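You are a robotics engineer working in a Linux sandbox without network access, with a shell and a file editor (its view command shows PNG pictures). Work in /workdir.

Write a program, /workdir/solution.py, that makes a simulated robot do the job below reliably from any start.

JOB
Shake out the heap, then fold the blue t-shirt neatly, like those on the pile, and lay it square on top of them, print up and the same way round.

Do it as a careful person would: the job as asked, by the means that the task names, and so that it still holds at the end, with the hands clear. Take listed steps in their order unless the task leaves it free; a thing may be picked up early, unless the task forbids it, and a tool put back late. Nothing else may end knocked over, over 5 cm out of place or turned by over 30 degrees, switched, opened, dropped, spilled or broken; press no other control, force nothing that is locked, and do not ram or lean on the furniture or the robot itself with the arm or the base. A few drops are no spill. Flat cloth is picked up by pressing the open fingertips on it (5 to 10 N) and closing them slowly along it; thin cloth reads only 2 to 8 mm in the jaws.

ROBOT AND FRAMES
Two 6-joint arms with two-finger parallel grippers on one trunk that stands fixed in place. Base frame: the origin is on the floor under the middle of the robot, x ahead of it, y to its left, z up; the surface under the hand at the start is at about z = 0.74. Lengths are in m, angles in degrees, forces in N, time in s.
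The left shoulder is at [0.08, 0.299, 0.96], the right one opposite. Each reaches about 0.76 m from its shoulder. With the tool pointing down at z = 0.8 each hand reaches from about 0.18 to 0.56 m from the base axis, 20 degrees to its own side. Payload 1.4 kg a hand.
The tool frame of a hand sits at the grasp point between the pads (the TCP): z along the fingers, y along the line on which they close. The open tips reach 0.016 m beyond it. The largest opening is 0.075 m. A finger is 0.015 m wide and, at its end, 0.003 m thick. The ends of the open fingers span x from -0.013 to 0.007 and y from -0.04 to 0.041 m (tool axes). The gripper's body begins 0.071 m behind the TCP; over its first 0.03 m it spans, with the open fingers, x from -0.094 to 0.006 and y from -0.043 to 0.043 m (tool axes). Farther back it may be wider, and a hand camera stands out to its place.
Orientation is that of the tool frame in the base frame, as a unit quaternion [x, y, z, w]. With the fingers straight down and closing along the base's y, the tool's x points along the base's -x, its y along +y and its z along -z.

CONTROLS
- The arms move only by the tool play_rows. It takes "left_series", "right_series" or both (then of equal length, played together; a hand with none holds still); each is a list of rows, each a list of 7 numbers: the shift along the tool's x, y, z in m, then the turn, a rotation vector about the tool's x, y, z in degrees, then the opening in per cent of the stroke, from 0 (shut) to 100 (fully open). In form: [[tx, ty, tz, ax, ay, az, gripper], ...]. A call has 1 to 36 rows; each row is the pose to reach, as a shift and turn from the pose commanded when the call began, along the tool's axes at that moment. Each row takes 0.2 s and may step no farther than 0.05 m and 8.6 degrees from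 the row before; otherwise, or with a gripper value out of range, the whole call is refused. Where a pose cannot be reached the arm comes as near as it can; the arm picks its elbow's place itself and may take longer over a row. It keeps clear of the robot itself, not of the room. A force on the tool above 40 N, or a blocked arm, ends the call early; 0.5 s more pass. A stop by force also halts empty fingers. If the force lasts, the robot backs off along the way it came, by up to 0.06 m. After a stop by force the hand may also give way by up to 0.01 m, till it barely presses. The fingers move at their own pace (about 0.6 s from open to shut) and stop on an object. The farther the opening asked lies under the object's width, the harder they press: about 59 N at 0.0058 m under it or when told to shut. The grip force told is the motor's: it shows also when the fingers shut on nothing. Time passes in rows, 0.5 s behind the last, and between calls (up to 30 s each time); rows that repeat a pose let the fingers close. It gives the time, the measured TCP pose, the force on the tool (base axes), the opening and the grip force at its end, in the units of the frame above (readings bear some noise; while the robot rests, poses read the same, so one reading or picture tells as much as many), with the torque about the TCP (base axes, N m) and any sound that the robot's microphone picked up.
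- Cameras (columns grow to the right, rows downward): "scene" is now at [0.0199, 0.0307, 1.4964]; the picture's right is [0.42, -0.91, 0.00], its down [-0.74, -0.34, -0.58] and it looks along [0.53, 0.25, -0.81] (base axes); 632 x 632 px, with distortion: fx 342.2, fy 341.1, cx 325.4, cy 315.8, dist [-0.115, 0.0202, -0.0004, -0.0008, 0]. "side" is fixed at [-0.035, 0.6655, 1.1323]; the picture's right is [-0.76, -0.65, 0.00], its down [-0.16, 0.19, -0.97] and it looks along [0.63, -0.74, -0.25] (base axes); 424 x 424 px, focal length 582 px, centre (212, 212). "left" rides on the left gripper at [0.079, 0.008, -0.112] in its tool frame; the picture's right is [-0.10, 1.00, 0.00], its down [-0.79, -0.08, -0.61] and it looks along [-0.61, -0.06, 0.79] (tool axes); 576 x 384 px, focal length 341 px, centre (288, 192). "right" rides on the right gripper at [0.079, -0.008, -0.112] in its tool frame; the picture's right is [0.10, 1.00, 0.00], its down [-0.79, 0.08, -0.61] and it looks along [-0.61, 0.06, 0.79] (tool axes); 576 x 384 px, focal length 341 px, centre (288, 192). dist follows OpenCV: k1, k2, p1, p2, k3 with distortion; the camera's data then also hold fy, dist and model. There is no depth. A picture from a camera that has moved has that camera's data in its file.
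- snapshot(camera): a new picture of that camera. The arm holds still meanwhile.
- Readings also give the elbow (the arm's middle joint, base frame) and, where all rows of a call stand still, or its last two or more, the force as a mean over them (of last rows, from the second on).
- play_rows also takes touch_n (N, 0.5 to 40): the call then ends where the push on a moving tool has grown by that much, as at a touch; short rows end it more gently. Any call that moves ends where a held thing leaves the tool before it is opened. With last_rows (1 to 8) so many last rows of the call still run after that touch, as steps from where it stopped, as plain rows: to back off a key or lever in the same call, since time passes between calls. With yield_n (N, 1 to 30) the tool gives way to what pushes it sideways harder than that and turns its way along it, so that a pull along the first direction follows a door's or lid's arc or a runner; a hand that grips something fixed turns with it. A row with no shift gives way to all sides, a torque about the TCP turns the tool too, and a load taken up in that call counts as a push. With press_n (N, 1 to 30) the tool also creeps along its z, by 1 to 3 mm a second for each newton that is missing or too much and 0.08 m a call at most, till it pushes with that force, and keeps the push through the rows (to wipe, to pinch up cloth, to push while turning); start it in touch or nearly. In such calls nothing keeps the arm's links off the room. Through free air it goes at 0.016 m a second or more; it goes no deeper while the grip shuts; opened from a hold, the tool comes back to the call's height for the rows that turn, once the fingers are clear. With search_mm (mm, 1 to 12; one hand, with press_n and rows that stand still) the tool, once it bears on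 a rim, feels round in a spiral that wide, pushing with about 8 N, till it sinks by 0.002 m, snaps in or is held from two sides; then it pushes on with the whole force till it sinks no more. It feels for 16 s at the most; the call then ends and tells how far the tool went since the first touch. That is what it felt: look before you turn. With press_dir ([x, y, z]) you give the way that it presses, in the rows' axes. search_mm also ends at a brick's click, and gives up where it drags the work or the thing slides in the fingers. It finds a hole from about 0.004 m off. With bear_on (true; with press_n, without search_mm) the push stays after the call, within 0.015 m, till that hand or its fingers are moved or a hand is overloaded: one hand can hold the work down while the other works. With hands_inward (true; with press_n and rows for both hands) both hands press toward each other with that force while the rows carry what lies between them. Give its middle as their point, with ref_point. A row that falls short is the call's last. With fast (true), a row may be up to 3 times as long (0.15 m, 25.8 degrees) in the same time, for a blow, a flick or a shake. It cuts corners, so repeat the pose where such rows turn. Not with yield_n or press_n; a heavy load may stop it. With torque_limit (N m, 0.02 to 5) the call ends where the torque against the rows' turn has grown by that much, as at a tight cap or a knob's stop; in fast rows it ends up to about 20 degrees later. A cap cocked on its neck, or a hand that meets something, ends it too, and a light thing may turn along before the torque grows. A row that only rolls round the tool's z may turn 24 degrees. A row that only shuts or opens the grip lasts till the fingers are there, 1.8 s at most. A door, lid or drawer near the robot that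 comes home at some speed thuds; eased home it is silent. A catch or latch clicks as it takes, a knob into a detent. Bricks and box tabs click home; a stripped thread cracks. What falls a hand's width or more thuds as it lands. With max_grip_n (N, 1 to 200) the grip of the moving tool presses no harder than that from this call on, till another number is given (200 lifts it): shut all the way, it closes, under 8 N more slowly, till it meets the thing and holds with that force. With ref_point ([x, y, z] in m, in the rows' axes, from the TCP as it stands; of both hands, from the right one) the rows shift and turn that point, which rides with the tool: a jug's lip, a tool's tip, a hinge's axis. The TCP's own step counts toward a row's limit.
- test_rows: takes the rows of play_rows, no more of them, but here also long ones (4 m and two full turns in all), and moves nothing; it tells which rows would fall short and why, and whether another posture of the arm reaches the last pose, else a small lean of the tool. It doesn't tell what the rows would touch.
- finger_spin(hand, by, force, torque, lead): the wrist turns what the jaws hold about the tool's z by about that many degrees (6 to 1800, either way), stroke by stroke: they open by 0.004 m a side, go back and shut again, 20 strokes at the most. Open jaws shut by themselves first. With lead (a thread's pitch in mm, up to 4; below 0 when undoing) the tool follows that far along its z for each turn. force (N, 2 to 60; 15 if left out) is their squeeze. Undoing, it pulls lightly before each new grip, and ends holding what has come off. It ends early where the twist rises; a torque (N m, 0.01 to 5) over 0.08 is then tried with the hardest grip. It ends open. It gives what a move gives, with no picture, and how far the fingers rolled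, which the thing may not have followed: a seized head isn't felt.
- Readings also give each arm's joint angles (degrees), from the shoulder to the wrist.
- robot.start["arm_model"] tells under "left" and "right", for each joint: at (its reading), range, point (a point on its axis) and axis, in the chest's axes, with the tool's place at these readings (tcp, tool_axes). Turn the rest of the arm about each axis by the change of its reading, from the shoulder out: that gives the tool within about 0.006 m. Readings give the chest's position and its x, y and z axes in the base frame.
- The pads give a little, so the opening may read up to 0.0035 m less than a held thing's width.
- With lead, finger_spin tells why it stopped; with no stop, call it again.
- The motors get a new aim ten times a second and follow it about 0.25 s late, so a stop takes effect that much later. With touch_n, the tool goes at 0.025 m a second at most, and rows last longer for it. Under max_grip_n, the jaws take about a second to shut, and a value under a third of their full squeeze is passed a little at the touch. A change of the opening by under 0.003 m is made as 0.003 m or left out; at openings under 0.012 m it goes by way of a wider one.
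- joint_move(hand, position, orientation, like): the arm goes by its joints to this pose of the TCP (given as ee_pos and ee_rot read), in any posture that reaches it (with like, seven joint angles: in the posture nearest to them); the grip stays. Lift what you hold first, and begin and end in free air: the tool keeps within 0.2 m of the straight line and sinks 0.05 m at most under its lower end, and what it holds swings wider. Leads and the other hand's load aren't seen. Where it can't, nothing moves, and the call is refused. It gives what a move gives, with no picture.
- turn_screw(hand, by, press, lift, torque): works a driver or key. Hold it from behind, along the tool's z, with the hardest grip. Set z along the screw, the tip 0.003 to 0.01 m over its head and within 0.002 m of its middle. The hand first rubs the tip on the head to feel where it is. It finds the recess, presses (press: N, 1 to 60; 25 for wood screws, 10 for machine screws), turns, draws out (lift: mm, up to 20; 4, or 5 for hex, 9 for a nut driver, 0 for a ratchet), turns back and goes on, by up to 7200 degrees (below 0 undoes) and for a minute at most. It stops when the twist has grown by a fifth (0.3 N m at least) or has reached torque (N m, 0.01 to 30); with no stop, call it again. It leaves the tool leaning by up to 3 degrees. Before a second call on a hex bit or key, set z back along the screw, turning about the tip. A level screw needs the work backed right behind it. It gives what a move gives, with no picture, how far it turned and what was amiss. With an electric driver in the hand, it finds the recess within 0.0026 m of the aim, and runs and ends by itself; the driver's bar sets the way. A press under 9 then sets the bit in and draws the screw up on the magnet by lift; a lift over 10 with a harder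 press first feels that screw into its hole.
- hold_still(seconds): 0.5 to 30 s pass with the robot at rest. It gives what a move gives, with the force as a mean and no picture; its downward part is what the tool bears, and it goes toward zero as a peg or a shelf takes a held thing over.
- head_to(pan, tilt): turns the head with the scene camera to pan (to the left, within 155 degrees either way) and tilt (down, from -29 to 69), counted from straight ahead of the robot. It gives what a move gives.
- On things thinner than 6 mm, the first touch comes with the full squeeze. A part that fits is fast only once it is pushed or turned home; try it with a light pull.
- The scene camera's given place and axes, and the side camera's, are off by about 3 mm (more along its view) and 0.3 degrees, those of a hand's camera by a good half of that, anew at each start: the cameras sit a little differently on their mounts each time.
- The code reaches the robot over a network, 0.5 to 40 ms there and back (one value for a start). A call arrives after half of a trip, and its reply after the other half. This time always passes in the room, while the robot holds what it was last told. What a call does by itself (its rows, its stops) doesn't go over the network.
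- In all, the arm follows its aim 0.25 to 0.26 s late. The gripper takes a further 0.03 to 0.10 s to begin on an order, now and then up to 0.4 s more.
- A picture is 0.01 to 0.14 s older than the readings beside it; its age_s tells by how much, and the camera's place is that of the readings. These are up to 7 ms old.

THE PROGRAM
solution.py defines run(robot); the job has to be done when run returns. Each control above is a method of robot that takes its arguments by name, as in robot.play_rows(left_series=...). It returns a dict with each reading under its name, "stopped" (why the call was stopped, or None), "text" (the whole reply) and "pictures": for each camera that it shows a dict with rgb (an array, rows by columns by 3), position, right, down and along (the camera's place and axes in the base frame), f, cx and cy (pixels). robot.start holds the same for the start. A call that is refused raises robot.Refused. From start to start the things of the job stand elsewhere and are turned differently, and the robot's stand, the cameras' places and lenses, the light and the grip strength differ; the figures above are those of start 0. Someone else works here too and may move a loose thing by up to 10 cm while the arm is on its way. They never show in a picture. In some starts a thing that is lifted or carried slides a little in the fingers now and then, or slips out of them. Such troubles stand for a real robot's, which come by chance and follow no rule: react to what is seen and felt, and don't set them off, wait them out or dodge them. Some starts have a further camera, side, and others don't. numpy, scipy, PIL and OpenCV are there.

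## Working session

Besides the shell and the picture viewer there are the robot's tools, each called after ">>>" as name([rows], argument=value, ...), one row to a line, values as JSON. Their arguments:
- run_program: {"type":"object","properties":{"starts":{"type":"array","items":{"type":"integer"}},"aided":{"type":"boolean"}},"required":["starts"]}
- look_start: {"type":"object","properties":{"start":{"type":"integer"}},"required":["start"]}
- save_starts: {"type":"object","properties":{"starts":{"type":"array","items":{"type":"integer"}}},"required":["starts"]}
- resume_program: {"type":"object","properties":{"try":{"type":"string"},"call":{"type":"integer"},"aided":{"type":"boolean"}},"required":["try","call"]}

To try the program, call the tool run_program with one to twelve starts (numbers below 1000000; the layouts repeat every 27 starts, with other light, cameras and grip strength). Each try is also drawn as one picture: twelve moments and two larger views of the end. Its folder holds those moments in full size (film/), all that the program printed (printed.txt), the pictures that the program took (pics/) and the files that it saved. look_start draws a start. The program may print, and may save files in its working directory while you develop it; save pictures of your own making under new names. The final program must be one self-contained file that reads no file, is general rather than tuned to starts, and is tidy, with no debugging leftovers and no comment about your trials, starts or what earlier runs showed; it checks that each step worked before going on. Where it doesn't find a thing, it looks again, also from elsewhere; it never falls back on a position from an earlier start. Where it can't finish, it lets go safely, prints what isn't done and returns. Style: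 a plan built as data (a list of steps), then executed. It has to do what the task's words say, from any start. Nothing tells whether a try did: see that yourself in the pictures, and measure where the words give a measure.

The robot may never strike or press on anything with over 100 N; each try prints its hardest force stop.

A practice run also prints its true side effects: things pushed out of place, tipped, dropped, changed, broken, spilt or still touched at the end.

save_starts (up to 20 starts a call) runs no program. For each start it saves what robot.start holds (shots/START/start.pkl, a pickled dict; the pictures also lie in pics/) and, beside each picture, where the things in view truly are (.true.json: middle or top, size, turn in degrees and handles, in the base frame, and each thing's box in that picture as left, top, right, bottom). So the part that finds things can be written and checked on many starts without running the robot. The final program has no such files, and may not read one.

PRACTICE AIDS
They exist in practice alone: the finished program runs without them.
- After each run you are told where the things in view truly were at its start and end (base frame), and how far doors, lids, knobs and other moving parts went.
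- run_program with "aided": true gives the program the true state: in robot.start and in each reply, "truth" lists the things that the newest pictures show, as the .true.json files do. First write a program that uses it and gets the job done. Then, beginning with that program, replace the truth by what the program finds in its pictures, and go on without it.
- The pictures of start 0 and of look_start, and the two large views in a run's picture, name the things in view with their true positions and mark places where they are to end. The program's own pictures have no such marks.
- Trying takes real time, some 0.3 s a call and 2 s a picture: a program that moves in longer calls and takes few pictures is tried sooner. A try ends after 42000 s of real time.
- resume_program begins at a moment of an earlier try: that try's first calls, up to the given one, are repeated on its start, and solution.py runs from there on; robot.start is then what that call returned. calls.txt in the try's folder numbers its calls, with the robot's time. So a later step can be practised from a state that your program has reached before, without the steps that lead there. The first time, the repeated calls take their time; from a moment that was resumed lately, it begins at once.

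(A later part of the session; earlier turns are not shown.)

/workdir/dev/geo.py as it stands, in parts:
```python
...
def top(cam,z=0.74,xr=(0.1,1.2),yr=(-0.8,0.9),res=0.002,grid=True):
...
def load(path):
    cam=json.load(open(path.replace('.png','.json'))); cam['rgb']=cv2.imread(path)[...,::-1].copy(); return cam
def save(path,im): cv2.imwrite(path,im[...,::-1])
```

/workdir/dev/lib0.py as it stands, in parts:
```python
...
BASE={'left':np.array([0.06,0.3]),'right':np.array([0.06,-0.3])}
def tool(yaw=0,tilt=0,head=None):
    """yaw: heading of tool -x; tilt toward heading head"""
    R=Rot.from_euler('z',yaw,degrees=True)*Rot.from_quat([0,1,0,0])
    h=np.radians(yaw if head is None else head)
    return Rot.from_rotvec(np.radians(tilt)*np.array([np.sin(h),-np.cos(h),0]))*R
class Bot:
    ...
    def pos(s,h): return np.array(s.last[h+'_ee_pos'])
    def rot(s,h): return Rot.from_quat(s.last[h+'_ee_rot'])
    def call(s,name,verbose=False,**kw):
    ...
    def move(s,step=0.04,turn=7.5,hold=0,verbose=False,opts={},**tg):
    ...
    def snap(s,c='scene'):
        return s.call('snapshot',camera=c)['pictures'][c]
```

```bash
cd /workdir; ls -R runs/003_start10; grep -E "real" runs/003_start10/printed.txt; cat runs/003_start10/calls.txt | cut -c1-200
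```

```text
runs/003_start10:
calls.txt
film
film.png
pics
printed.txt
solution.py

runs/003_start10/film:
00_0s.png
01_0s.png
02_4s.png
03_4s.png
04_4s.png
05_13s.png
06_13s.png
07_18s.png
08_18s.png
09_18s.png
10_18s.png
11_18s.png

runs/003_start10/pics:
000_left.json
000_left.png
000_right.json
000_right.png
000_scene.json
000_scene.png
000_side.json
000_side.png
003_scene.json
003_scene.png
005_right.json
005_right.png
011_scene.json
011_scene.png
012_side.json
012_side.png
play_rows {} real 1.4 t 2.4 stop None []
head_to {'pan': 10, 'tilt': 58} real 0.6 t 3.5 stop None []
snapshot {'camera': 'scene'} real 0.9 t 3.5 stop None ['scene']
play_rows {} real 1.4 t 5.9 stop None []
snapshot {'camera': 'right'} real 0.5 t 5.9 stop None ['right']
play_rows {} real 5.1 t 7.2 stop None []
play_rows {} real 71.5 t 13.4 stop None []
play_rows {} real 24.0 t 15.3 stop None []
play_rows {} real 31.2 t 17.8 stop None []
snapshot {'camera': 'scene'} real 1.0 t 17.8 stop None ['scene']
snapshot {'camera': 'side'} real 1.0 t 17.8 stop None ['side']
1 2.4 s play_rows
2 3.5 s head_to
3 3.5 s snapshot
4 5.9 s play_rows
5 5.9 s snapshot
6 7.2 s play_rows
7 13.4 s play_rows
8 15.3 s play_rows
9 17.8 s play_rows
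10 17.9 s snapshot
11 17.9 s snapshot
```

View /workdir/runs/003_start10/film.png

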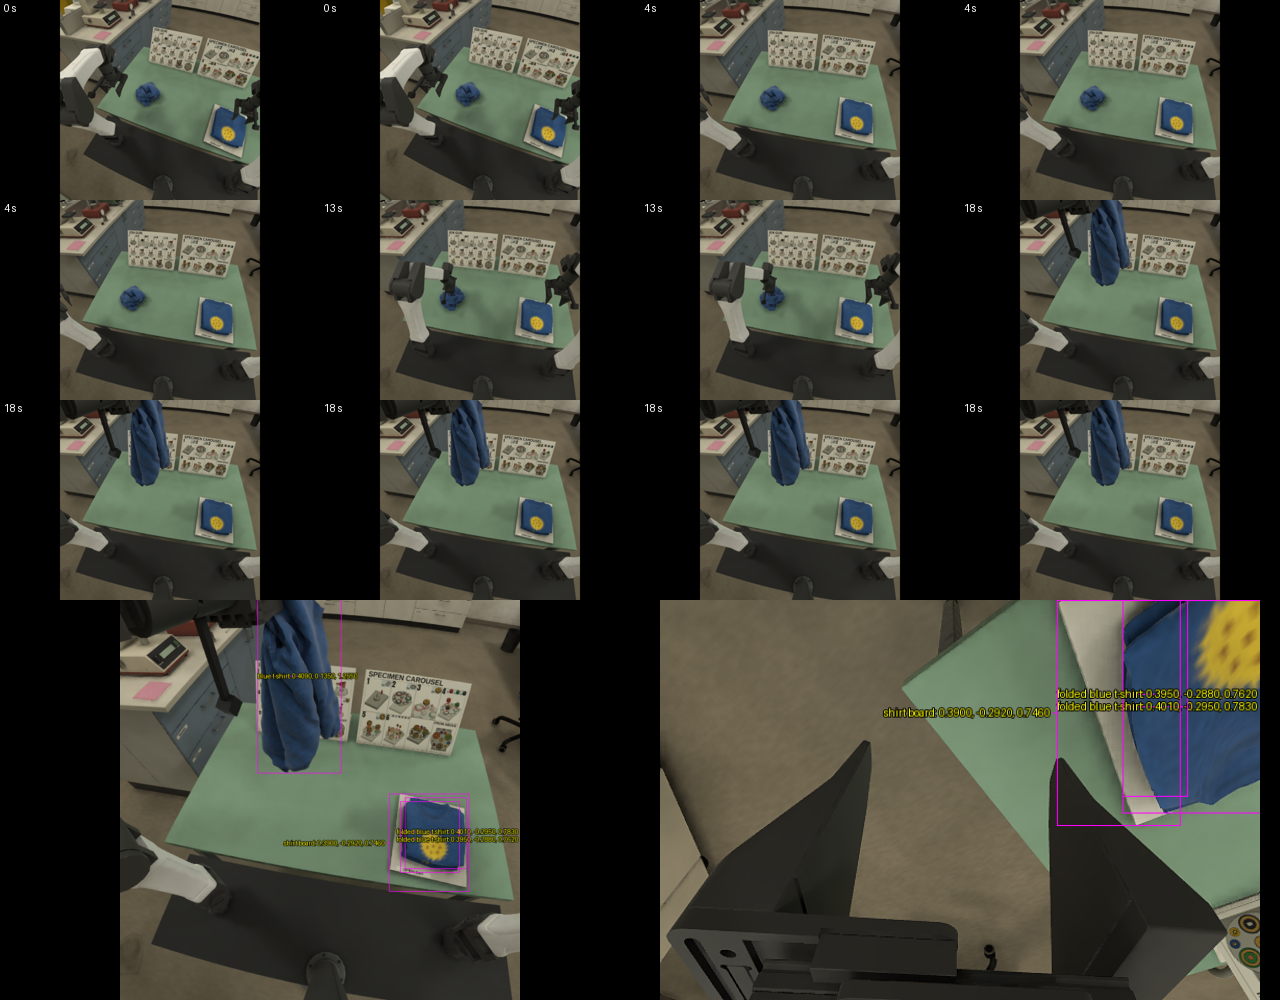

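```bash
which gcc g++ cc clang rustc go tcc as ld make; python3 --version; python3 -c "
import pkgutil; print(sorted(m.name for m in pkgutil.iter_modules() if 'site-packages' in str(m.module_finder) or 'dist-packages' in str(m.module_finder)))"; lscpu | head -20; cd /workdir; python3 -c "
import sys; sys.path.insert(0,'dev')
from geo import *
a=load('runs/003_start10/pics/005_right.png')['rgb']; b=load('runs/003_start10/pics/011_scene.png')['rgb']; c=load('runs/003_start10/pics/012_side.png')['rgb']
t=top(load('runs/003_start10/pics/003_scene.png'),z=0.793,xr=(0.2,0.6),yr=(-0.5,-0.1),res=0.4/632)
W=np.zeros((632+424,1264,3),np.uint8); W[:632,:632]=b; W[:632,632:]=t[:632,:632]; W[632:632+384,:576]=a; W[632:,632:632+424]=c
save('tmp/a.jpg',W)"; head -c 3000 runs/003_start10/printed.txt
```

```text
Python 3.13.15
['OpenGL', 'PIL', 'absl', 'etils', 'fsspec', 'glfw', 'importlib_resources', 'mujoco', 'numpy', 'scipy', 'typing_extensions', 'zipp']
[{'name': 'blue t-shirt', 'centre': [0.448, 0.31, 0.777], 'corners': [[0.449, 0.213, 0.806], [0.573, 0.332, 0.75], [0.446, 0.417, 0.743], [0.349, 0.29, 0.754]], 'top_z': 0.859, 'own_corners': [[0.38, 0.298, 0.742], [0.425, 0.328, 0.742], [0.559, 0.32, 0.741], [0.434, 0.247, 0.745]], 'lies_open': 0.16, 'neck': [0.482, 0.303, 0.797]}, {'name': 'folded blue t-shirt', 'centre': [0.401, -0.295, 0.783], 'size': [0.215, 0.244, 0.021], 'yaw': -94.0, 'tilt': 0, 'foot_top_z': [0.773, 0.793]}, {'name': 'folded blue t-shirt', 'centre': [0.395, -0.288, 0.762], 'size': [0.215, 0.244, 0.021], 'yaw': -97.0, 'tilt': 0, 'foot_top_z': [0.752, 0.773]}, {'name': 'shirt board', 'centre': [0.39, -0.292, 0.746], 'size': [0.25, 0.3, 0.012], 'yaw': -95.0, 'tilt': 0, 'foot_top_z': [0.74, 0.752]}]
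play_rows {} real 1.4 t 2.4 stop None []
    left [0.2014, 0.5474, 0.9982] F [-3.2, -5.1, -3.7] w 0.0749 q [-58.7, 11.5, 0.0, 87.5, 80.1, 89.9, -10.5]
    right [0.2015, -0.5516, 1.0002] F [-4.2, 4.3, -3.5] w 0.0749 q [-59.0, 11.8, 0.0, 86.6, 79.9, 90.7, -8.4]
time: 2.4
left_ee_pos: [0.2014, 0.5474, 0.9982]
left_ee_rot: [-0.409, 0.912, 0.003, 0.007]
left_wrist_force: [-3.2, -5.1, -3.7]
left_moment: [0.0, -0.1, -0.05]
left_gripper_width: 0.0749
left_gripper_force: 0.1
left_joint angles: [-58.7, 11.5, 0.0, 87.5, 80.1, 89.9, -10.5]
left_elbow: [0.098, 0.362, 1.219]
right_ee_pos: [0.2015, -0.5516, 1.0002]
right_ee_rot: [0.427, 0.904, -0.013, 0.008]
right_wrist_force: [-4.2, 4.3, -3.5]
right_moment: [-0.02, -0.1, -0.09]
right_gripper_width: 0.0749
right_gripper_force: 0.2
right_joint angles: [-59.0, 11.8, 0.0, 86.6, 79.9, 90.7, -8.4]
right_elbow: [0.0979, -0.3641, 1.218]
left joints allow a turn about the tool's z of: [110.0, -130.0]
right joints allow a turn about the tool's z of: [130.0, -110.0]
chest position: [-0.0002, 0.0001, 0.9601]
chest axes: [[1.0, 0.0, 0.0001], [0.0, 1.0, 0.0], [-0.0001, 0.0, 1.0]]
head pan, tilt: [21.3, 58.3]
head_to {'pan': 10, 'tilt': 58} real 0.6 t 3.5 stop None []
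time: 3.5
left_ee_pos: [0.2001, 0.5468, 0.9987]
left_ee_rot: [-0.415, 0.91, 0.001, 0.005]
left_wrist_force: [-2.8, -6.3, -4.1]
left_moment: [0.08, -0.02, -0.09]
left_gripper_width: 0.0749
left_gripper_force: 0.1
left_joint angles: [-59.0, 11.6, 0.0, 87.4, 80.5, 89.8, -10.0]
left_elbow: [0.098, 0.3632, 1.219]
right_ee_pos: [0.1977, -0.5475, 1.001]
right_ee_rot: [0.426, 0.905, -0.004, -0.001]
right_wrist_force: [-4.2, 5.5, -3.1]
right_moment: [-0.1, 0.03, -0.04]
right_gripper_width: 0.0749
right_gripper_force: 0.0
right_joint angles: [-59.2, 12.0, 0.0, 86.6, 81.3, 90.5, -8.8]
right_elbow: [0.0979, -0.3641, 1.218]
chest position: [-0.0001, 0.0001, 0.9601]
chest axes: [[1.0, 0.0, 0.0], [0.0, 1.0, 0.0], [0.0, 0.0, 1.0]]
head pan, tilt: [10.1, 58.0]
snapshot {'camera': 'scene'} real 0.9 t 3.5 stop None ['scene']
play_rows {} real 1.4 t 5.9 stop None []
    left [0.4421, 0.3168, 0.9212] F [-6.8, -1.5, -1.8] w 0.0749 q [-3.0, 22.6, 0.0, 89.8, 54.4, 88.5, -1.4]
    right [0.3761, -0.3039, 0.9822] F [-6.which: no gcc in (/usr/local/sbin:/usr/local/bin:/usr/sbin:/usr/bin:/sbin:/bin)
which: no g++ in (/usr/local/sbin:/usr/local/bin:/usr/sbin:/usr/bin:/sbin:/bin)
which: no cc in (/usr/local/sbin:/usr/local/bin:/usr/sbin:/usr/bin:/sbin:/bin)
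which: no clang in (/usr/local/sbin:/usr/local/bin:/usr/sbin:/usr/bin:/sbin:/bin)
which: no rustc in (/usr/local/sbin:/usr/local/bin:/usr/sbin:/usr/bin:/sbin:/bin)
which: no go in (/usr/local/sbin:/usr/local/bin:/usr/sbin:/usr/bin:/sbin:/bin)
which: no tcc in (/usr/local/sbin:/usr/local/bin:/usr/sbin:/usr/bin:/sbin:/bin)
which: no as in (/usr/local/sbin:/usr/local/bin:/usr/sbin:/usr/bin:/sbin:/bin)
which: no ld in (/usr/local/sbin:/usr/local/bin:/usr/sbin:/usr/bin:/sbin:/bin)
which: no make in (/usr/local/sbin:/usr/local/bin:/usr/sbin:/usr/bin:/sbin:/bin)
bash: lscpu: command not found
```

View /workdir/tmp/a.jpg

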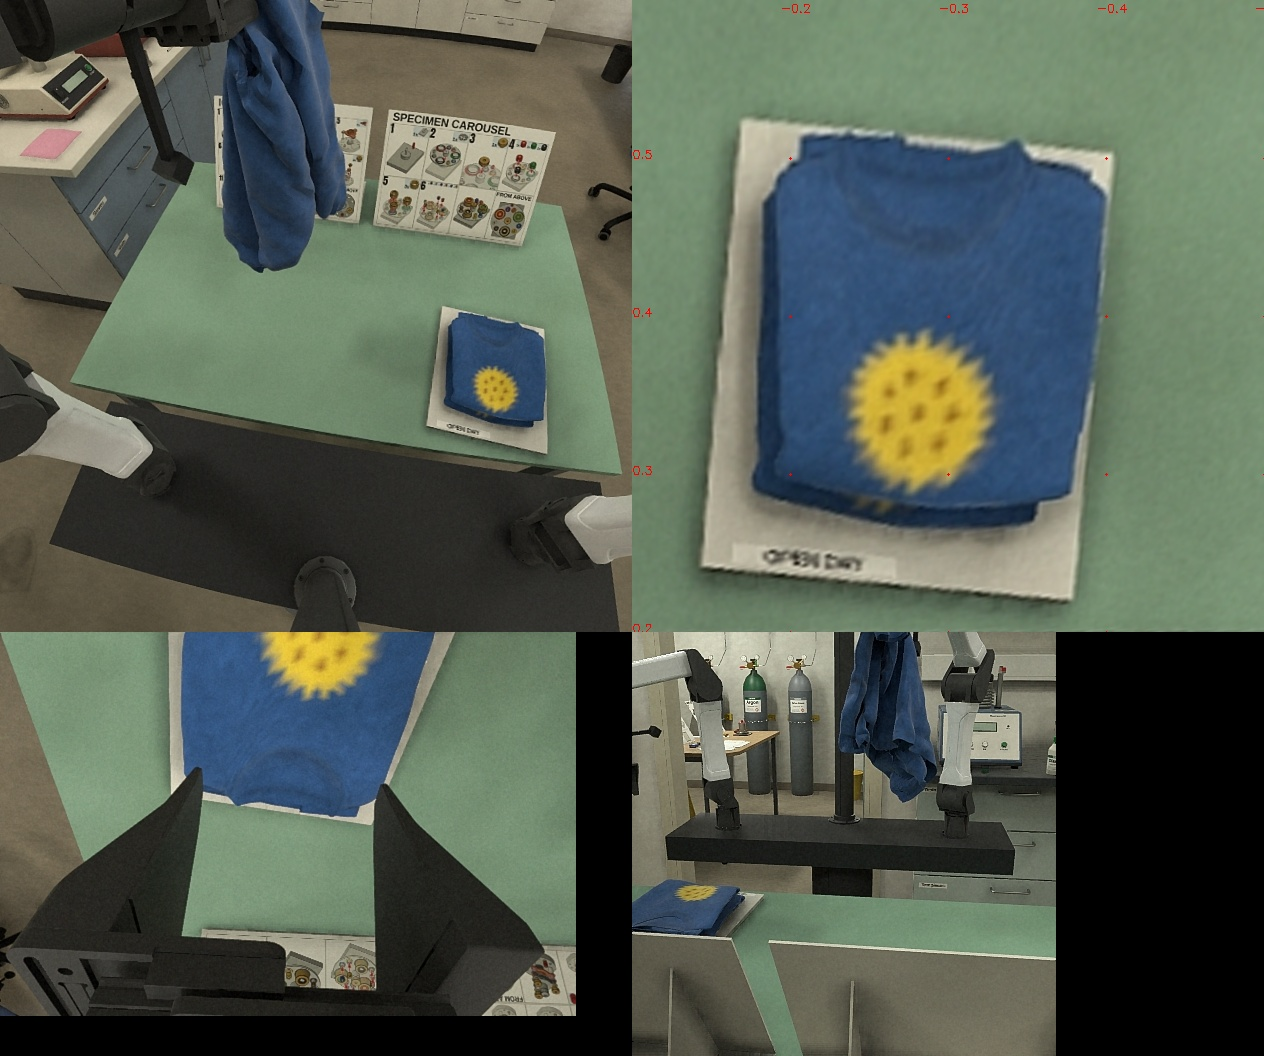

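```bash
cd /workdir; cat > dev/vis0.py <<'EOF'
def project(cam, P):
    P=np.asarray(P,float); d=P-np.asarray(cam['position'])
    z=d@np.asarray(cam['along']); x=d@np.asarray(cam['right'])/z; y=d@np.asarray(cam['down'])/z
    if cam.get('dist') is not None:
        k1,k2,p1,p2,k3=cam['dist']; r2=x*x+y*y; r2=np.minimum(r2,4)
        s=1+k1*r2+k2*r2**2+k3*r2**3
        x,y=x*s+2*p1*x*y+p2*(r2+2*x*x), y*s+p1*(r2+2*y*y)+2*p2*x*y
    return np.stack([cam['f']*x+cam['cx'],cam.get('fy',cam['f'])*y+cam['cy']],-1)
def blue_points(cam):
    xs=np.arange(0.2,0.8,0.002); ys=np.arange(-0.12,0.58,0.002)
    X,Y=np.meshgrid(xs,ys,indexing='ij')
    uv=project(cam,np.stack([X,Y,np.full_like(X,0.743)],-1)).astype(np.float32)
    im=cv2.remap(cam['rgb'],uv[...,0],uv[...,1],cv2.INTER_LINEAR).astype(float)
    m=((im[...,2]>im[...,1]*1.15)&(im[...,2]>im[...,0]*1.4)&(im[...,2]>25)).astype(np.uint8)
    m=cv2.morphologyEx(m,cv2.MORPH_OPEN,np.ones((3,3)))
    n,lab,st,_=cv2.connectedComponentsWithStats(m); k=1+np.argmax(st[1:,4])
    return np.stack([X[lab==k],Y[lab==k]],-1)
def truth(o):
    for t in o.get('truth',[]):
        if t['name']=='blue t-shirt': print('   TRUTH',t['own_corners'],'neck',t['neck'],t['lies_open']); return t
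def look(b):
    o=b.call('snapshot',camera='scene'); b.T=truth(o); return o['pictures']['scene']
def aim(h,p,extra=0):
    d=np.asarray(p[:2])-BASE[h]; r=np.linalg.norm(d); a=np.degrees(np.arctan2(d[1],d[0]))
    return tool(a,float(np.clip(np.degrees(np.arcsin(np.clip((r-0.44)/0.25,0,1))),0,38))+extra)
def pinch(b,h,xy,variant,opening=60):
    R=aim(h,xy)
    b.move(**{h:([xy[0],xy[1],0.80],R,opening)},step=0.048,turn=8.3)
    b.move(**{h:([xy[0],xy[1],0.762],R)})
    z=R.inv().apply([0,0,-1]).tolist()
    if variant==0:
        rows=[[0,0,0,0,0,0,opening]]*5+[[0,0,0,0,0,0,0]]
        b.call('play_rows',**{h+'_series':rows},press_n=7,press_dir=z,verbose=True)
    elif variant==1:
        d=np.array(z)*0.018
        rows=[[*(d*0.5),0,0,0,opening],[*d,0,0,0,opening],[*d,0,0,0,opening]]
        b.call('play_rows',**{h+'_series':rows})
        b.call('play_rows',**{h+'_series':[[0,0,0,0,0,0,0]]})
    else:
        d=np.array(z)*0.018
        rows=[[*(d*0.5),0,0,0,opening],[*d,0,0,0,opening]]+[[*(d*(1+0.04*k)),0,0,0,opening*(1-k/5)] for k in range(1,6)]
        b.call('play_rows',**{h+'_series':rows})
    b.grip[h]=0
EOF
cat > dev/e2.py <<'EOF'
def run(robot):
    b=Bot(robot); print('wall',time.time())
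    heap=truth(robot.start); c=np.array(heap['centre'])
    variant=0 if c[0]>0.51 else 1 if c[0]<0.46 else 2
    b.move(left=([c[0],c[1],0.92],tool(0,15)),right=([0.2,-0.5,1.0],tool(-50)))
    b.call('head_to',pan=15,tilt=55)
    b.move(left=([c[0],c[1],0.79],tool(0,15)))
    b.move(left=(None,None,0))
    b.move(left=([0.42,0.05,1.38],tool(-30,90)),step=0.048,turn=8.3)
    p,R=b.pos('left'),b.rot('left')
    b.call('play_rows',left_series=b.rows('left',[(p+[0,0,dz],R,0) for dz in (-0.12,0,-0.12,0,0)]),fast=True)
    look(b)
    b.move(left=([0.42,0.42,0.85],tool(10,20)),step=0.048,turn=8.3)
    P=blue_points(look(b)); tip=P[P[:,1]<P[:,1].min()+0.03].mean(0); print('tip',tip)
    pinch(b,'right',tip,variant)
    b.move(left=(None,None,100))
    b.move(left=([0.25,0.5,1.0],tool(40)),right=([0.42,0.12,1.40],tool(45,110)),step=0.048,turn=8.3)
    look(b)
    b.move(right=([0.35,-0.15,1.0],tool(20,30)),step=0.048,turn=8.3)
    P=blue_points(look(b)); s=P@[0.2,1]; tip=P[s>s.max()-0.03].mean(0); print('tip',tip)
    pinch(b,'left',tip,variant)
    b.move(left=([0.45,0.25,1.2],tool(0,60)),right=([0.45,-0.25,1.2],tool(0,60)),step=0.048,turn=8.3)
    look(b)
    if 'side' in robot.start['pictures']: b.snap('side')
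    print('wall',time.time())
EOF
cat dev/lib0.py dev/vis0.py dev/e2.py > solution.py
```

```text
(no output)
```

>>> run_program(starts=[0,10,19], aided=true)

```text
start 0: the program ran to its end; ended at 40 s after 23 calls; force stops 0; side effects: none; picture: runs/004_start0/film.png
truly, at the start (base frame, m): blue t-shirt middle [0.52, 0.261, 0.775], its own corners (two of the hem, then the upper outer ends) [[0.525, 0.341, 0.742], [0.543, 0.266, 0.741], [0.422, 0.244, 0.741], [0.593, 0.322, 0.743]], the middle of its top edge [0.467, 0.17, 0.741], 17% lying open; folded blue t-shirt middle [0.491, -0.302, 0.783], turned -86.0 degrees; folded blue t-shirt middle [0.485, -0.297, 0.762], turned -89.0 degrees
truly, at the end (base frame, m): blue t-shirt middle [0.384, 0.448, 0.765], its own corners (two of the hem, then the upper outer ends) [[0.333, 0.425, 0.742], [0.415, 0.428, 0.763], [0.337, 0.343, 0.741], [0.372, 0.417, 0.742]], the middle of its top edge [0.455, 0.345, 0.743], 21% lying open; folded blue t-shirt middle [0.491, -0.302, 0.783], turned -86.0 degrees; folded blue t-shirt middle [0.485, -0.297, 0.762], turned -89.0 degrees; shirt board middle [0.481, -0.301, 0.746], turned -87.0 degrees
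 [51.4, 16.9, 0.0, 47.2, 2.5, 96.3, -0.9]
snapshot {'camera': 'scene'} real 1.1 t 28.6 stop None ['scene']
   TRUTH [[0.334, 0.426, 0.742], [0.416, 0.43, 0.763], [0.339, 0.345, 0.741], [0.373, 0.419, 0.742]] neck [0.455, 0.346, 0.744] 0.21
play_rows {} real 1.7 t 31.4 stop None []
    right [0.3621, -0.152, 1.0008] F [-0.6, 1.5, 1.3] w 0.0 q [27.9, -4.3, 0.0, 106.6, 47.2, 95.3, 6.2]
snapshot {'camera': 'scene'} real 0.8 t 31.4 stop None ['scene']
   TRUTH [[0.334, 0.426, 0.742], [0.416, 0.43, 0.763], [0.339, 0.345, 0.741], [0.373, 0.419, 0.742]] neck [0.455, 0.346, 0.744] 0.21
tip [0.398 0.56 ]
play_rows {} real 2.1 t 33.2 stop None []
    left [0.39, 0.5659, 0.8131] F [-6.6, -4.7, -1.2] w 0.0451 q [-38.7, 50.8, 0.0, 69.8, 58.9, 90.2, -0.6]
play_rows {} real 8.3 t 34.2 stop None []
    left [0.4026, 0.5656, 0.768] F [-3.3, -1.4, 1.0] w 0.0451 q [-37.8, 56.7, 0.0, 69.4, 53.0, 90.1, 0.2]
play_rows {'press_n': 7, 'press_dir': [0.0, 0.0, 1.0]} real 32.0 t 36.4 stop None []
    left [0.4092, 0.5677, 0.7573] F [-0.7, 0.1, 4.0] w 0.0 q [-37.6, 57.9, 0.0, 69.4, 50.5, 89.7, 0.3]
time: 36.4
left_ee_pos: [0.4092, 0.5677, 0.7573]
left_ee_rot: [-0.326, 0.945, 0.003, 0.018]
left_wrist_force: [-0.7, 0.1, 4.0]
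left_mean force: [-2.49, -1.27, 2.8]
left_moment: [-0.05, 0.04, -0.06]
left_gripper_width: 0.0
left_gripper_force: 42.2
left_joint angles: [-37.6, 57.9, 0.0, 69.4, 50.5, 89.7, 0.3]
left_elbow: [0.253, 0.4491, 1.0999]
right_ee_pos: [0.3612, -0.1532, 0.9995]
right_ee_rot: [-0.172, 0.949, 0.032, 0.261]
right_wrist_force: [0.6, 2.2, 2.9]
right_mean force: [0.33, 2.04, 2.34]
right_moment: [0.02, -0.06, -0.09]
right_gripper_width: 0.0
right_gripper_force: 45.9
right_joint angles: [27.8, -4.3, 0.0, 106.8, 47.4, 95.3, 5.8]
right_elbow: [0.06, -0.3, 1.2231]
left joints allow a turn about the tool's z of: [120.0, -120.0]
chest position: [-0.0, -0.0001, 0.96]
chest axes: [[1.0, 0.0, 0.0], [0.0, 1.0, 0.0], [0.0, 0.0, 1.0]]
head pan, tilt: [14.9, 55.1]
play_rows {} real 23.3 t 39.4 stop None []
    left [0.4606, 0.2493, 1.1826] F [-2.1, 2.8, -5.2] w 0.0 q [9.6, -4.4, 0.0, 79.6, 46.0, 97.2, 5.4]
    right [0.4513, -0.2456, 1.1929] F [-4.0, 0.3, -6.5] w 0.0 q [11.0, -4.3, 0.0, 76.3, 49.9, 98.6, 4.5]
snapshot {'camera': 'scene'} real 1.2 t 39.4 stop None ['scene']
   TRUTH [[0.333, 0.425, 0.742], [0.415, 0.428, 0.763], [0.337, 0.343, 0.741], [0.372, 0.417, 0.742]] neck [0.455, 0.345, 0.743] 0.21
snapshot {'camera': 'side'} real 0.5 t 39.4 stop None ['side']
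wall 1798971334.9678583

start 10: the program ran to its end; ended at 40 s after 25 calls; force stops 0; side effects: open day tee is still touched; picture: runs/004_start10/film.png
truly, at the start (base frame, m): blue t-shirt middle [0.448, 0.31, 0.777], its own corners (two of the hem, then the upper outer ends) [[0.38, 0.298, 0.742], [0.425, 0.328, 0.742], [0.559, 0.32, 0.741], [0.434, 0.247, 0.745]], the middle of its top edge [0.482, 0.303, 0.797], 16% lying open; folded blue t-shirt middle [0.401, -0.295, 0.783], turned -94.0 degrees; folded blue t-shirt middle [0.395, -0.288, 0.762], turned -97.0 degrees; shirt board middle [0.39, -0.292, 0.746], turned -95.0 degrees
truly, at the end (base frame, m): blue t-shirt middle [0.479, 0.014, 1.06], its own corners (two of the hem, then the upper outer ends) [[0.518, 0.1, 1.002], [0.477, 0.238, 1.213], [0.518, 0.134, 0.842], [0.464, -0.24, 1.177]], the middle of its top edge [0.449, -0.123, 0.943], 18% lying open; folded blue t-shirt middle [0.401, -0.295, 0.783], turned -94.0 degrees; folded blue t-shirt middle [0.395, -0.288, 0.762], turned -97.0 degrees; shirt board middle [0.39, -0.292, 0.746], turned -95.0 degrees
 0.2706, 0.8059] F [-1.6, -1.1, 2.8] w 0.0451 q [62.3, 80.6, 0.0, 19.0, 42.1, 91.4, 0.9]
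play_rows {} real 16.3 t 21.9 stop None []
    right [0.3622, 0.2686, 0.7781] F [0.4, -0.8, 1.2] w 0.0451 q [62.3, 83.3, 0.0, 19.2, 40.5, 91.1, 0.4]
play_rows {} real 20.7 t 23.2 stop None []
    right [0.3639, 0.2716, 0.7696] F [3.5, 7.9, 1.1] w 0.0024 q [62.3, 82.9, 0.0, 22.3, 36.8, 91.1, 0.4]
play_rows {} real 13.2 t 24.4 stop None []
    left [0.3881, 0.4345, 0.8455] F [-4.8, -3.3, 0.8] w 0.0749 q [-21.1, 19.0, 0.0, 113.6, 30.8, 89.1, -12.8]
play_rows {} real 33.8 t 27.9 stop None []
    left [0.2552, 0.5007, 0.9953] F [-2.3, -2.9, -3.4] w 0.0749 q [-45.2, 10.7, 0.0, 89.3, 79.3, 89.4, -5.7]
    right [0.4186, 0.1293, 1.4036] F [-4.4, -5.1, -7.9] w 0.0024 q [51.5, 23.9, 0.0, 39.2, 7.6, 94.1, -1.6]
snapshot {'camera': 'scene'} real 1.7 t 27.9 stop None ['scene']
   TRUTH [[0.421, 0.083, 1.032], [0.464, 0.097, 0.863], [0.416, 0.164, 0.898], [0.428, 0.148, 1.403]] neck [0.502, 0.159, 1.159] 0.12
play_rows {} real 21.7 t 30.7 stop None []
    right [0.351, -0.1494, 1.0078] F [0.8, 0.2, 2.1] w 0.0024 q [29.1, -6.9, 0.0, 107.7, 48.0, 95.9, 9.3]
snapshot {'camera': 'scene'} real 1.0 t 30.7 stop None ['scene']
   TRUTH [[0.393, -0.054, 0.746], [0.455, 0.078, 0.742], [0.373, 0.096, 0.742], [0.363, -0.148, 0.993]] neck [0.443, -0.093, 0.771] 0.23
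tip [0.42  0.092]
play_rows {} real 28.9 t 33.4 stop None []
    left [0.4269, 0.0994, 0.8027] F [-6.0, 2.1, 1.1] w 0.0451 q [28.6, 50.0, 0.0, 73.8, 55.5, 90.1, 1.2]
play_rows {} real 10.6 t 34.4 stop None []
    left [0.4199, 0.0952, 0.7683] F [0.2, 0.4, 2.5] w 0.0451 q [29.8, 53.9, 0.0, 75.1, 51.8, 90.3, -0.6]
play_rows {} real 10.0 t 35.5 stop None []
    left [0.4222, 0.0939, 0.7586] F [0.1, 1.3, 5.9] w 0.0451 q [29.9, 55.1, 0.0, 75.1, 50.2, 90.3, -0.9]
play_rows {} real 24.3 t 37.6 stop None []
    left [0.4239, 0.0909, 0.7576] F [0.5, 0.9, 5.1] w 0.0032 q [30.0, 55.1, 0.0, 75.2, 49.3, 90.2, -0.9]
play_rows {} real 32.6 t 40.2 stop None []
    left [0.4546, 0.2388, 1.1791] F [-1.3, -0.6, -3.0] w 0.0032 q [12.1, -5.2, 0.0, 80.8, 46.1, 98.9, 3.7]
    right [0.4485, -0.2415, 1.1851] F [-3.7, 0.5, -6.6] w 0.0024 q [11.5, -4.5, 0.0, 77.4, 50.2, 98.4, 5.3]
snapshot {'camera': 'scene'} real 1.3 t 40.2 stop None ['scene']
   TRUTH [[0.516, 0.1, 1.002], [0.478, 0.238, 1.213], [0.508, 0.139, 0.84], [0.464, -0.24, 1.176]] neck [0.451, -0.12, 0.945] 0.18
snapshot {'camera': 'side'} real 1.5 t 40.2 stop None ['side']
wall 1798971381.0321496

start 19: the program ran to its end; ended at 39 s after 23 calls; force stops 0; side effects: none; picture: runs/004_start19/film.png
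truly, at the start (base frame, m): blue t-shirt middle [0.5, 0.279, 0.775], its own corners (two of the hem, then the upper outer ends) [[0.495, 0.198, 0.742], [0.477, 0.274, 0.741], [0.598, 0.296, 0.741], [0.427, 0.218, 0.743]], the middle of its top edge [0.553, 0.37, 0.741], 17% lying open; folded blue t-shirt middle [0.465, -0.294, 0.783], turned -89.0 degrees; folded blue t-shirt middle [0.459, -0.289, 0.762], turned -91.0 degrees; shirt board middle [0.455, -0.293, 0.746], turned -90.0 degrees
truly, at the end (base frame, m): blue t-shirt middle [0.385, 0.419, 0.766], its own corners (two of the hem, then the upper outer ends) [[0.423, 0.326, 0.75], [0.368, 0.409, 0.748], [0.457, 0.44, 0.741], [0.401, 0.284, 0.751]], the middle of its top edge [0.353, 0.411, 0.742], 22% lying open; folded blue t-shirt middle [0.465, -0.294, 0.783], turned -89.0 degrees; folded blue t-shirt middle [0.459, -0.289, 0.762], turned -91.0 degrees
], [0.457, 0.441, 0.741], [0.401, 0.284, 0.751]] neck [0.353, 0.411, 0.741] 0.17
tip [0.367 0.306]
play_rows {} real 73.2 t 19.8 stop None []
    right [0.3641, 0.2733, 0.8283] F [-2.9, -6.1, 0.6] w 0.0451 q [62.3, 78.2, 0.0, 19.3, 42.8, 92.1, 4.8]
play_rows {} real 10.9 t 20.5 stop None []
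    right [0.3611, 0.268, 0.8238] F [-2.5, -5.3, 1.6] w 0.0451 q [62.3, 78.6, 0.0, 18.8, 44.6, 91.9, 4.4]
play_rows {} real 38.1 t 22.7 stop None []
    right [0.3547, 0.2607, 0.7771] F [5.7, 10.7, -2.0] w 0.0 q [62.4, 78.4, 0.0, 28.5, 37.8, 91.7, 4.2]
play_rows {} real 21.3 t 24.2 stop None []
    left [0.3948, 0.4297, 0.8465] F [-1.1, -0.2, 1.0] w 0.0748 q [-20.6, 19.8, 0.0, 112.1, 31.6, 88.0, -12.6]
play_rows {} real 11.7 t 27.6 stop None []
    left [0.2577, 0.5014, 0.9928] F [-1.5, -1.0, -2.6] w 0.0748 q [-44.7, 10.0, 0.0, 90.5, 77.5, 90.2, -4.7]
    right [0.4001, 0.1014, 1.4267] F [-4.4, -5.2, -4.9] w 0.0 q [51.6, 15.7, 0.0, 49.7, 1.0, 95.7, -1.1]
snapshot {'camera': 'scene'} real 0.9 t 27.6 stop None ['scene']
   TRUTH [[0.423, 0.326, 0.75], [0.368, 0.409, 0.748], [0.457, 0.441, 0.741], [0.402, 0.284, 0.751]] neck [0.353, 0.411, 0.742] 0.21
play_rows {} real 1.8 t 30.4 stop None []
    right [0.3604, -0.1494, 1.0012] F [-0.4, 0.8, 0.5] w 0.0 q [28.8, -4.4, 0.0, 106.6, 47.3, 96.4, 7.4]
snapshot {'camera': 'scene'} real 0.7 t 30.4 stop None ['scene']
   TRUTH [[0.423, 0.326, 0.75], [0.368, 0.409, 0.748], [0.457, 0.441, 0.741], [0.402, 0.284, 0.751]] neck [0.353, 0.411, 0.742] 0.21
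tip [0.45  0.525]
play_rows {} real 1.2 t 32.1 stop None []
    left [0.4407, 0.5326, 0.8101] F [-7.8, -4.2, -0.5] w 0.0448 q [-31.3, 54.5, 0.0, 63.3, 59.7, 90.2, -0.6]
play_rows {} real 0.7 t 33.0 stop None []
    left [0.4521, 0.5276, 0.7661] F [-4.2, -1.8, -0.2] w 0.0448 q [-30.1, 60.6, 0.0, 62.1, 55.3, 90.1, -0.1]
play_rows {} real 2.2 t 36.0 stop None []
    left [0.4609, 0.5292, 0.7562] F [-9.9, -5.6, 4.7] w 0.0 q [-29.9, 62.2, 0.0, 61.2, 53.2, 89.8, 0.2]
play_rows {} real 26.8 t 38.8 stop None []
    left [0.4619, 0.2438, 1.1767] F [1.1, -0.5, -1.4] w 0.0 q [10.7, -5.1, 0.0, 82.2, 43.5, 98.1, 5.0]
    right [0.4495, -0.2489, 1.1899] F [-5.4, -0.4, -7.0] w 0.0 q [10.1, -4.7, 0.0, 77.0, 49.9, 97.6, 4.9]
snapshot {'camera': 'scene'} real 1.0 t 38.8 stop None ['scene']
   TRUTH [[0.423, 0.326, 0.75], [0.368, 0.409, 0.748], [0.457, 0.44, 0.741], [0.401, 0.284, 0.751]] neck [0.353, 0.411, 0.742] 0.22
snapshot {'camera': 'side'} real 0.9 t 38.8 stop None ['side']
wall 1798971308.2666917
```

```bash
cd /workdir; grep wall runs/*/printed.txt
```

```text
runs/004_start0/printed.txt:wall 1798970907.1111069
runs/004_start0/printed.txt:wall 1798971334.9678583
runs/004_start10/printed.txt:wall 1798970907.084929
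runs/004_start10/printed.txt:wall 1798971381.0321496
runs/004_start19/printed.txt:wall 1798970907.1041896
runs/004_start19/printed.txt:wall 1798971308.2666917
```

```bash
cd /workdir; cat > dev/mont.py <<'EOF'
import sys,glob,os
from PIL import Image, ImageDraw
def mont(files,out,cols=4,size=474,crop=None):
    rows=(len(files)+cols-1)//cols
    W=Image.new('RGB',(cols*size,rows*size))
    for j,f in enumerate(files):
        im=Image.open(f).convert('RGB')
        if crop: im=im.crop(crop)
        s=size/max(im.size); im=im.resize((int(im.size[0]*s),int(im.size[1]*s)),Image.LANCZOS)
        p=f.split('/'); ImageDraw.Draw(im).text((3,3),p[1].split('_')[-1]+' '+p[-1][:-4],fill=(255,255,0),font_size=14,stroke_width=1,stroke_fill=(0,0,0))
        W.paste(im,(size*(j%cols),size*(j//cols)))
    W.save(out,quality=88)
if __name__=='__main__':
    mont(sys.argv[3:],'tmp/a.jpg',int(sys.argv[1]),int(sys.argv[2]))
EOF
python3 dev/mont.py 4 420 $(ls runs/004_start10/pics/*.png | grep -v 000_) $(ls runs/004_start0/pics/*scene.png | grep -v 000_ | head -2); grep TRUTH runs/004_start10/printed.txt;  grep -A1 -E "^play_rows" runs/004_start10/printed.txt | head -30
```

```text
   TRUTH [[0.38, 0.298, 0.742], [0.425, 0.328, 0.742], [0.559, 0.32, 0.741], [0.434, 0.247, 0.745]] neck [0.482, 0.303, 0.797] 0.16
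   TRUTH [[0.493, 0.053, 1.164], [0.502, 0.026, 1.231], [0.506, 0.053, 1.363], [0.482, -0.038, 1.172]] neck [0.479, 0.043, 1.437] 0.09
   TRUTH [[0.387, 0.357, 0.741], [0.391, 0.341, 0.743], [0.416, 0.471, 0.741], [0.387, 0.266, 0.752]] neck [0.449, 0.451, 0.791] 0.16
   TRUTH [[0.421, 0.083, 1.032], [0.464, 0.097, 0.863], [0.416, 0.164, 0.898], [0.428, 0.148, 1.403]] neck [0.502, 0.159, 1.159] 0.12
   TRUTH [[0.393, -0.054, 0.746], [0.455, 0.078, 0.742], [0.373, 0.096, 0.742], [0.363, -0.148, 0.993]] neck [0.443, -0.093, 0.771] 0.23
   TRUTH [[0.516, 0.1, 1.002], [0.478, 0.238, 1.213], [0.508, 0.139, 0.84], [0.464, -0.24, 1.176]] neck [0.451, -0.12, 0.945] 0.18
play_rows {} real 1.4 t 2.2 stop None []
    left [0.4365, 0.3098, 0.9188] F [-7.0, 0.5, -2.0] w 0.0749 q [-1.6, 21.2, 0.0, 92.4, 53.1, 89.0, -2.2]
--
play_rows {} real 8.5 t 4.6 stop None []
    left [0.4526, 0.3113, 0.7972] F [-0.1, 0.4, 2.1] w 0.0749 q [-1.7, 33.3, 0.0, 104.1, 28.0, 89.4, -1.7]
play_rows {} real 33.5 t 6.7 stop None []
    left [0.4626, 0.3109, 0.7972] F [-2.1, -0.3, 2.5] w 0.008 q [-1.7, 33.4, 0.0, 104.2, 25.4, 89.4, -1.7]
play_rows {} real 56.5 t 10.3 stop None []
    left [0.426, 0.048, 1.3692] F [-4.2, 4.7, -10.5] w 0.0077 q [37.5, 5.5, 0.0, 47.7, 37.8, 98.3, 1.0]
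play_rows {'fast': True} real 32.4 t 12.3 stop None []
    left [0.4273, 0.053, 1.394] F [-4.8, 1.2, -5.4] w 0.0077 q [36.8, 6.8, 0.0, 43.4, 36.7, 97.8, 0.7]
--
play_rows {} real 47.9 t 15.8 stop None []
    left [0.3849, 0.4304, 0.8442] F [-5.7, -3.3, -0.3] w 0.0077 q [-21.1, 19.0, 0.0, 113.8, 31.6, 88.4, -12.5]
--
play_rows {} real 55.3 t 19.9 stop None []
    right [0.3705, 0.2802, 0.8188] F [-3.2, -4.3, 1.1] w 0.0451 q [62.2, 80.0, 0.0, 18.9, 39.4, 92.0, 2.4]
play_rows {} real 17.3 t 20.7 stop None []
    right [0.364, 0.2706, 0.8059] F [-1.6, -1.1, 2.8] w 0.0451 q [62.3, 80.6, 0.0, 19.0, 42.1, 91.4, 0.9]
play_rows {} real 16.3 t 21.9 stop None []
    right [0.3622, 0.2686, 0.7781] F [0.4, -0.8, 1.2] w 0.0451 q [62.3, 83.3, 0.0, 19.2, 40.5, 91.1, 0.4]
play_rows {} real 20.7 t 23.2 stop None []
    right [0.3639, 0.2716, 0.7696] F [3.5, 7.9, 1.1] w 0.0024 q [62.3, 82.9, 0.0, 22.3, 36.8, 91.1, 0.4]
play_rows {} real 13.2 t 24.4 stop None []
    left [0.3881, 0.4345, 0.8455] F [-4.8, -3.3, 0.8] w 0.0749 q [-21.1, 19.0, 0.0, 113.6, 30.8, 89.1, -12.8]
play_rows {} real 33.8 t 27.9 stop None []
    left [0.2552, 0.5007, 0.9953] F [-2.3, -2.9, -3.4] w 0.0749 q [-45.2, 10.7, 0.0, 89.3, 79.3, 89.4, -5.7]
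--
play_rows {} real 21.7 t 30.7 stop None []
    right [0.351, -0.1494, 1.0078] F [0.8, 0.2, 2.1] w 0.0024 q [29.1, -6.9, 0.0, 107.7, 48.0, 95.9, 9.3]
```

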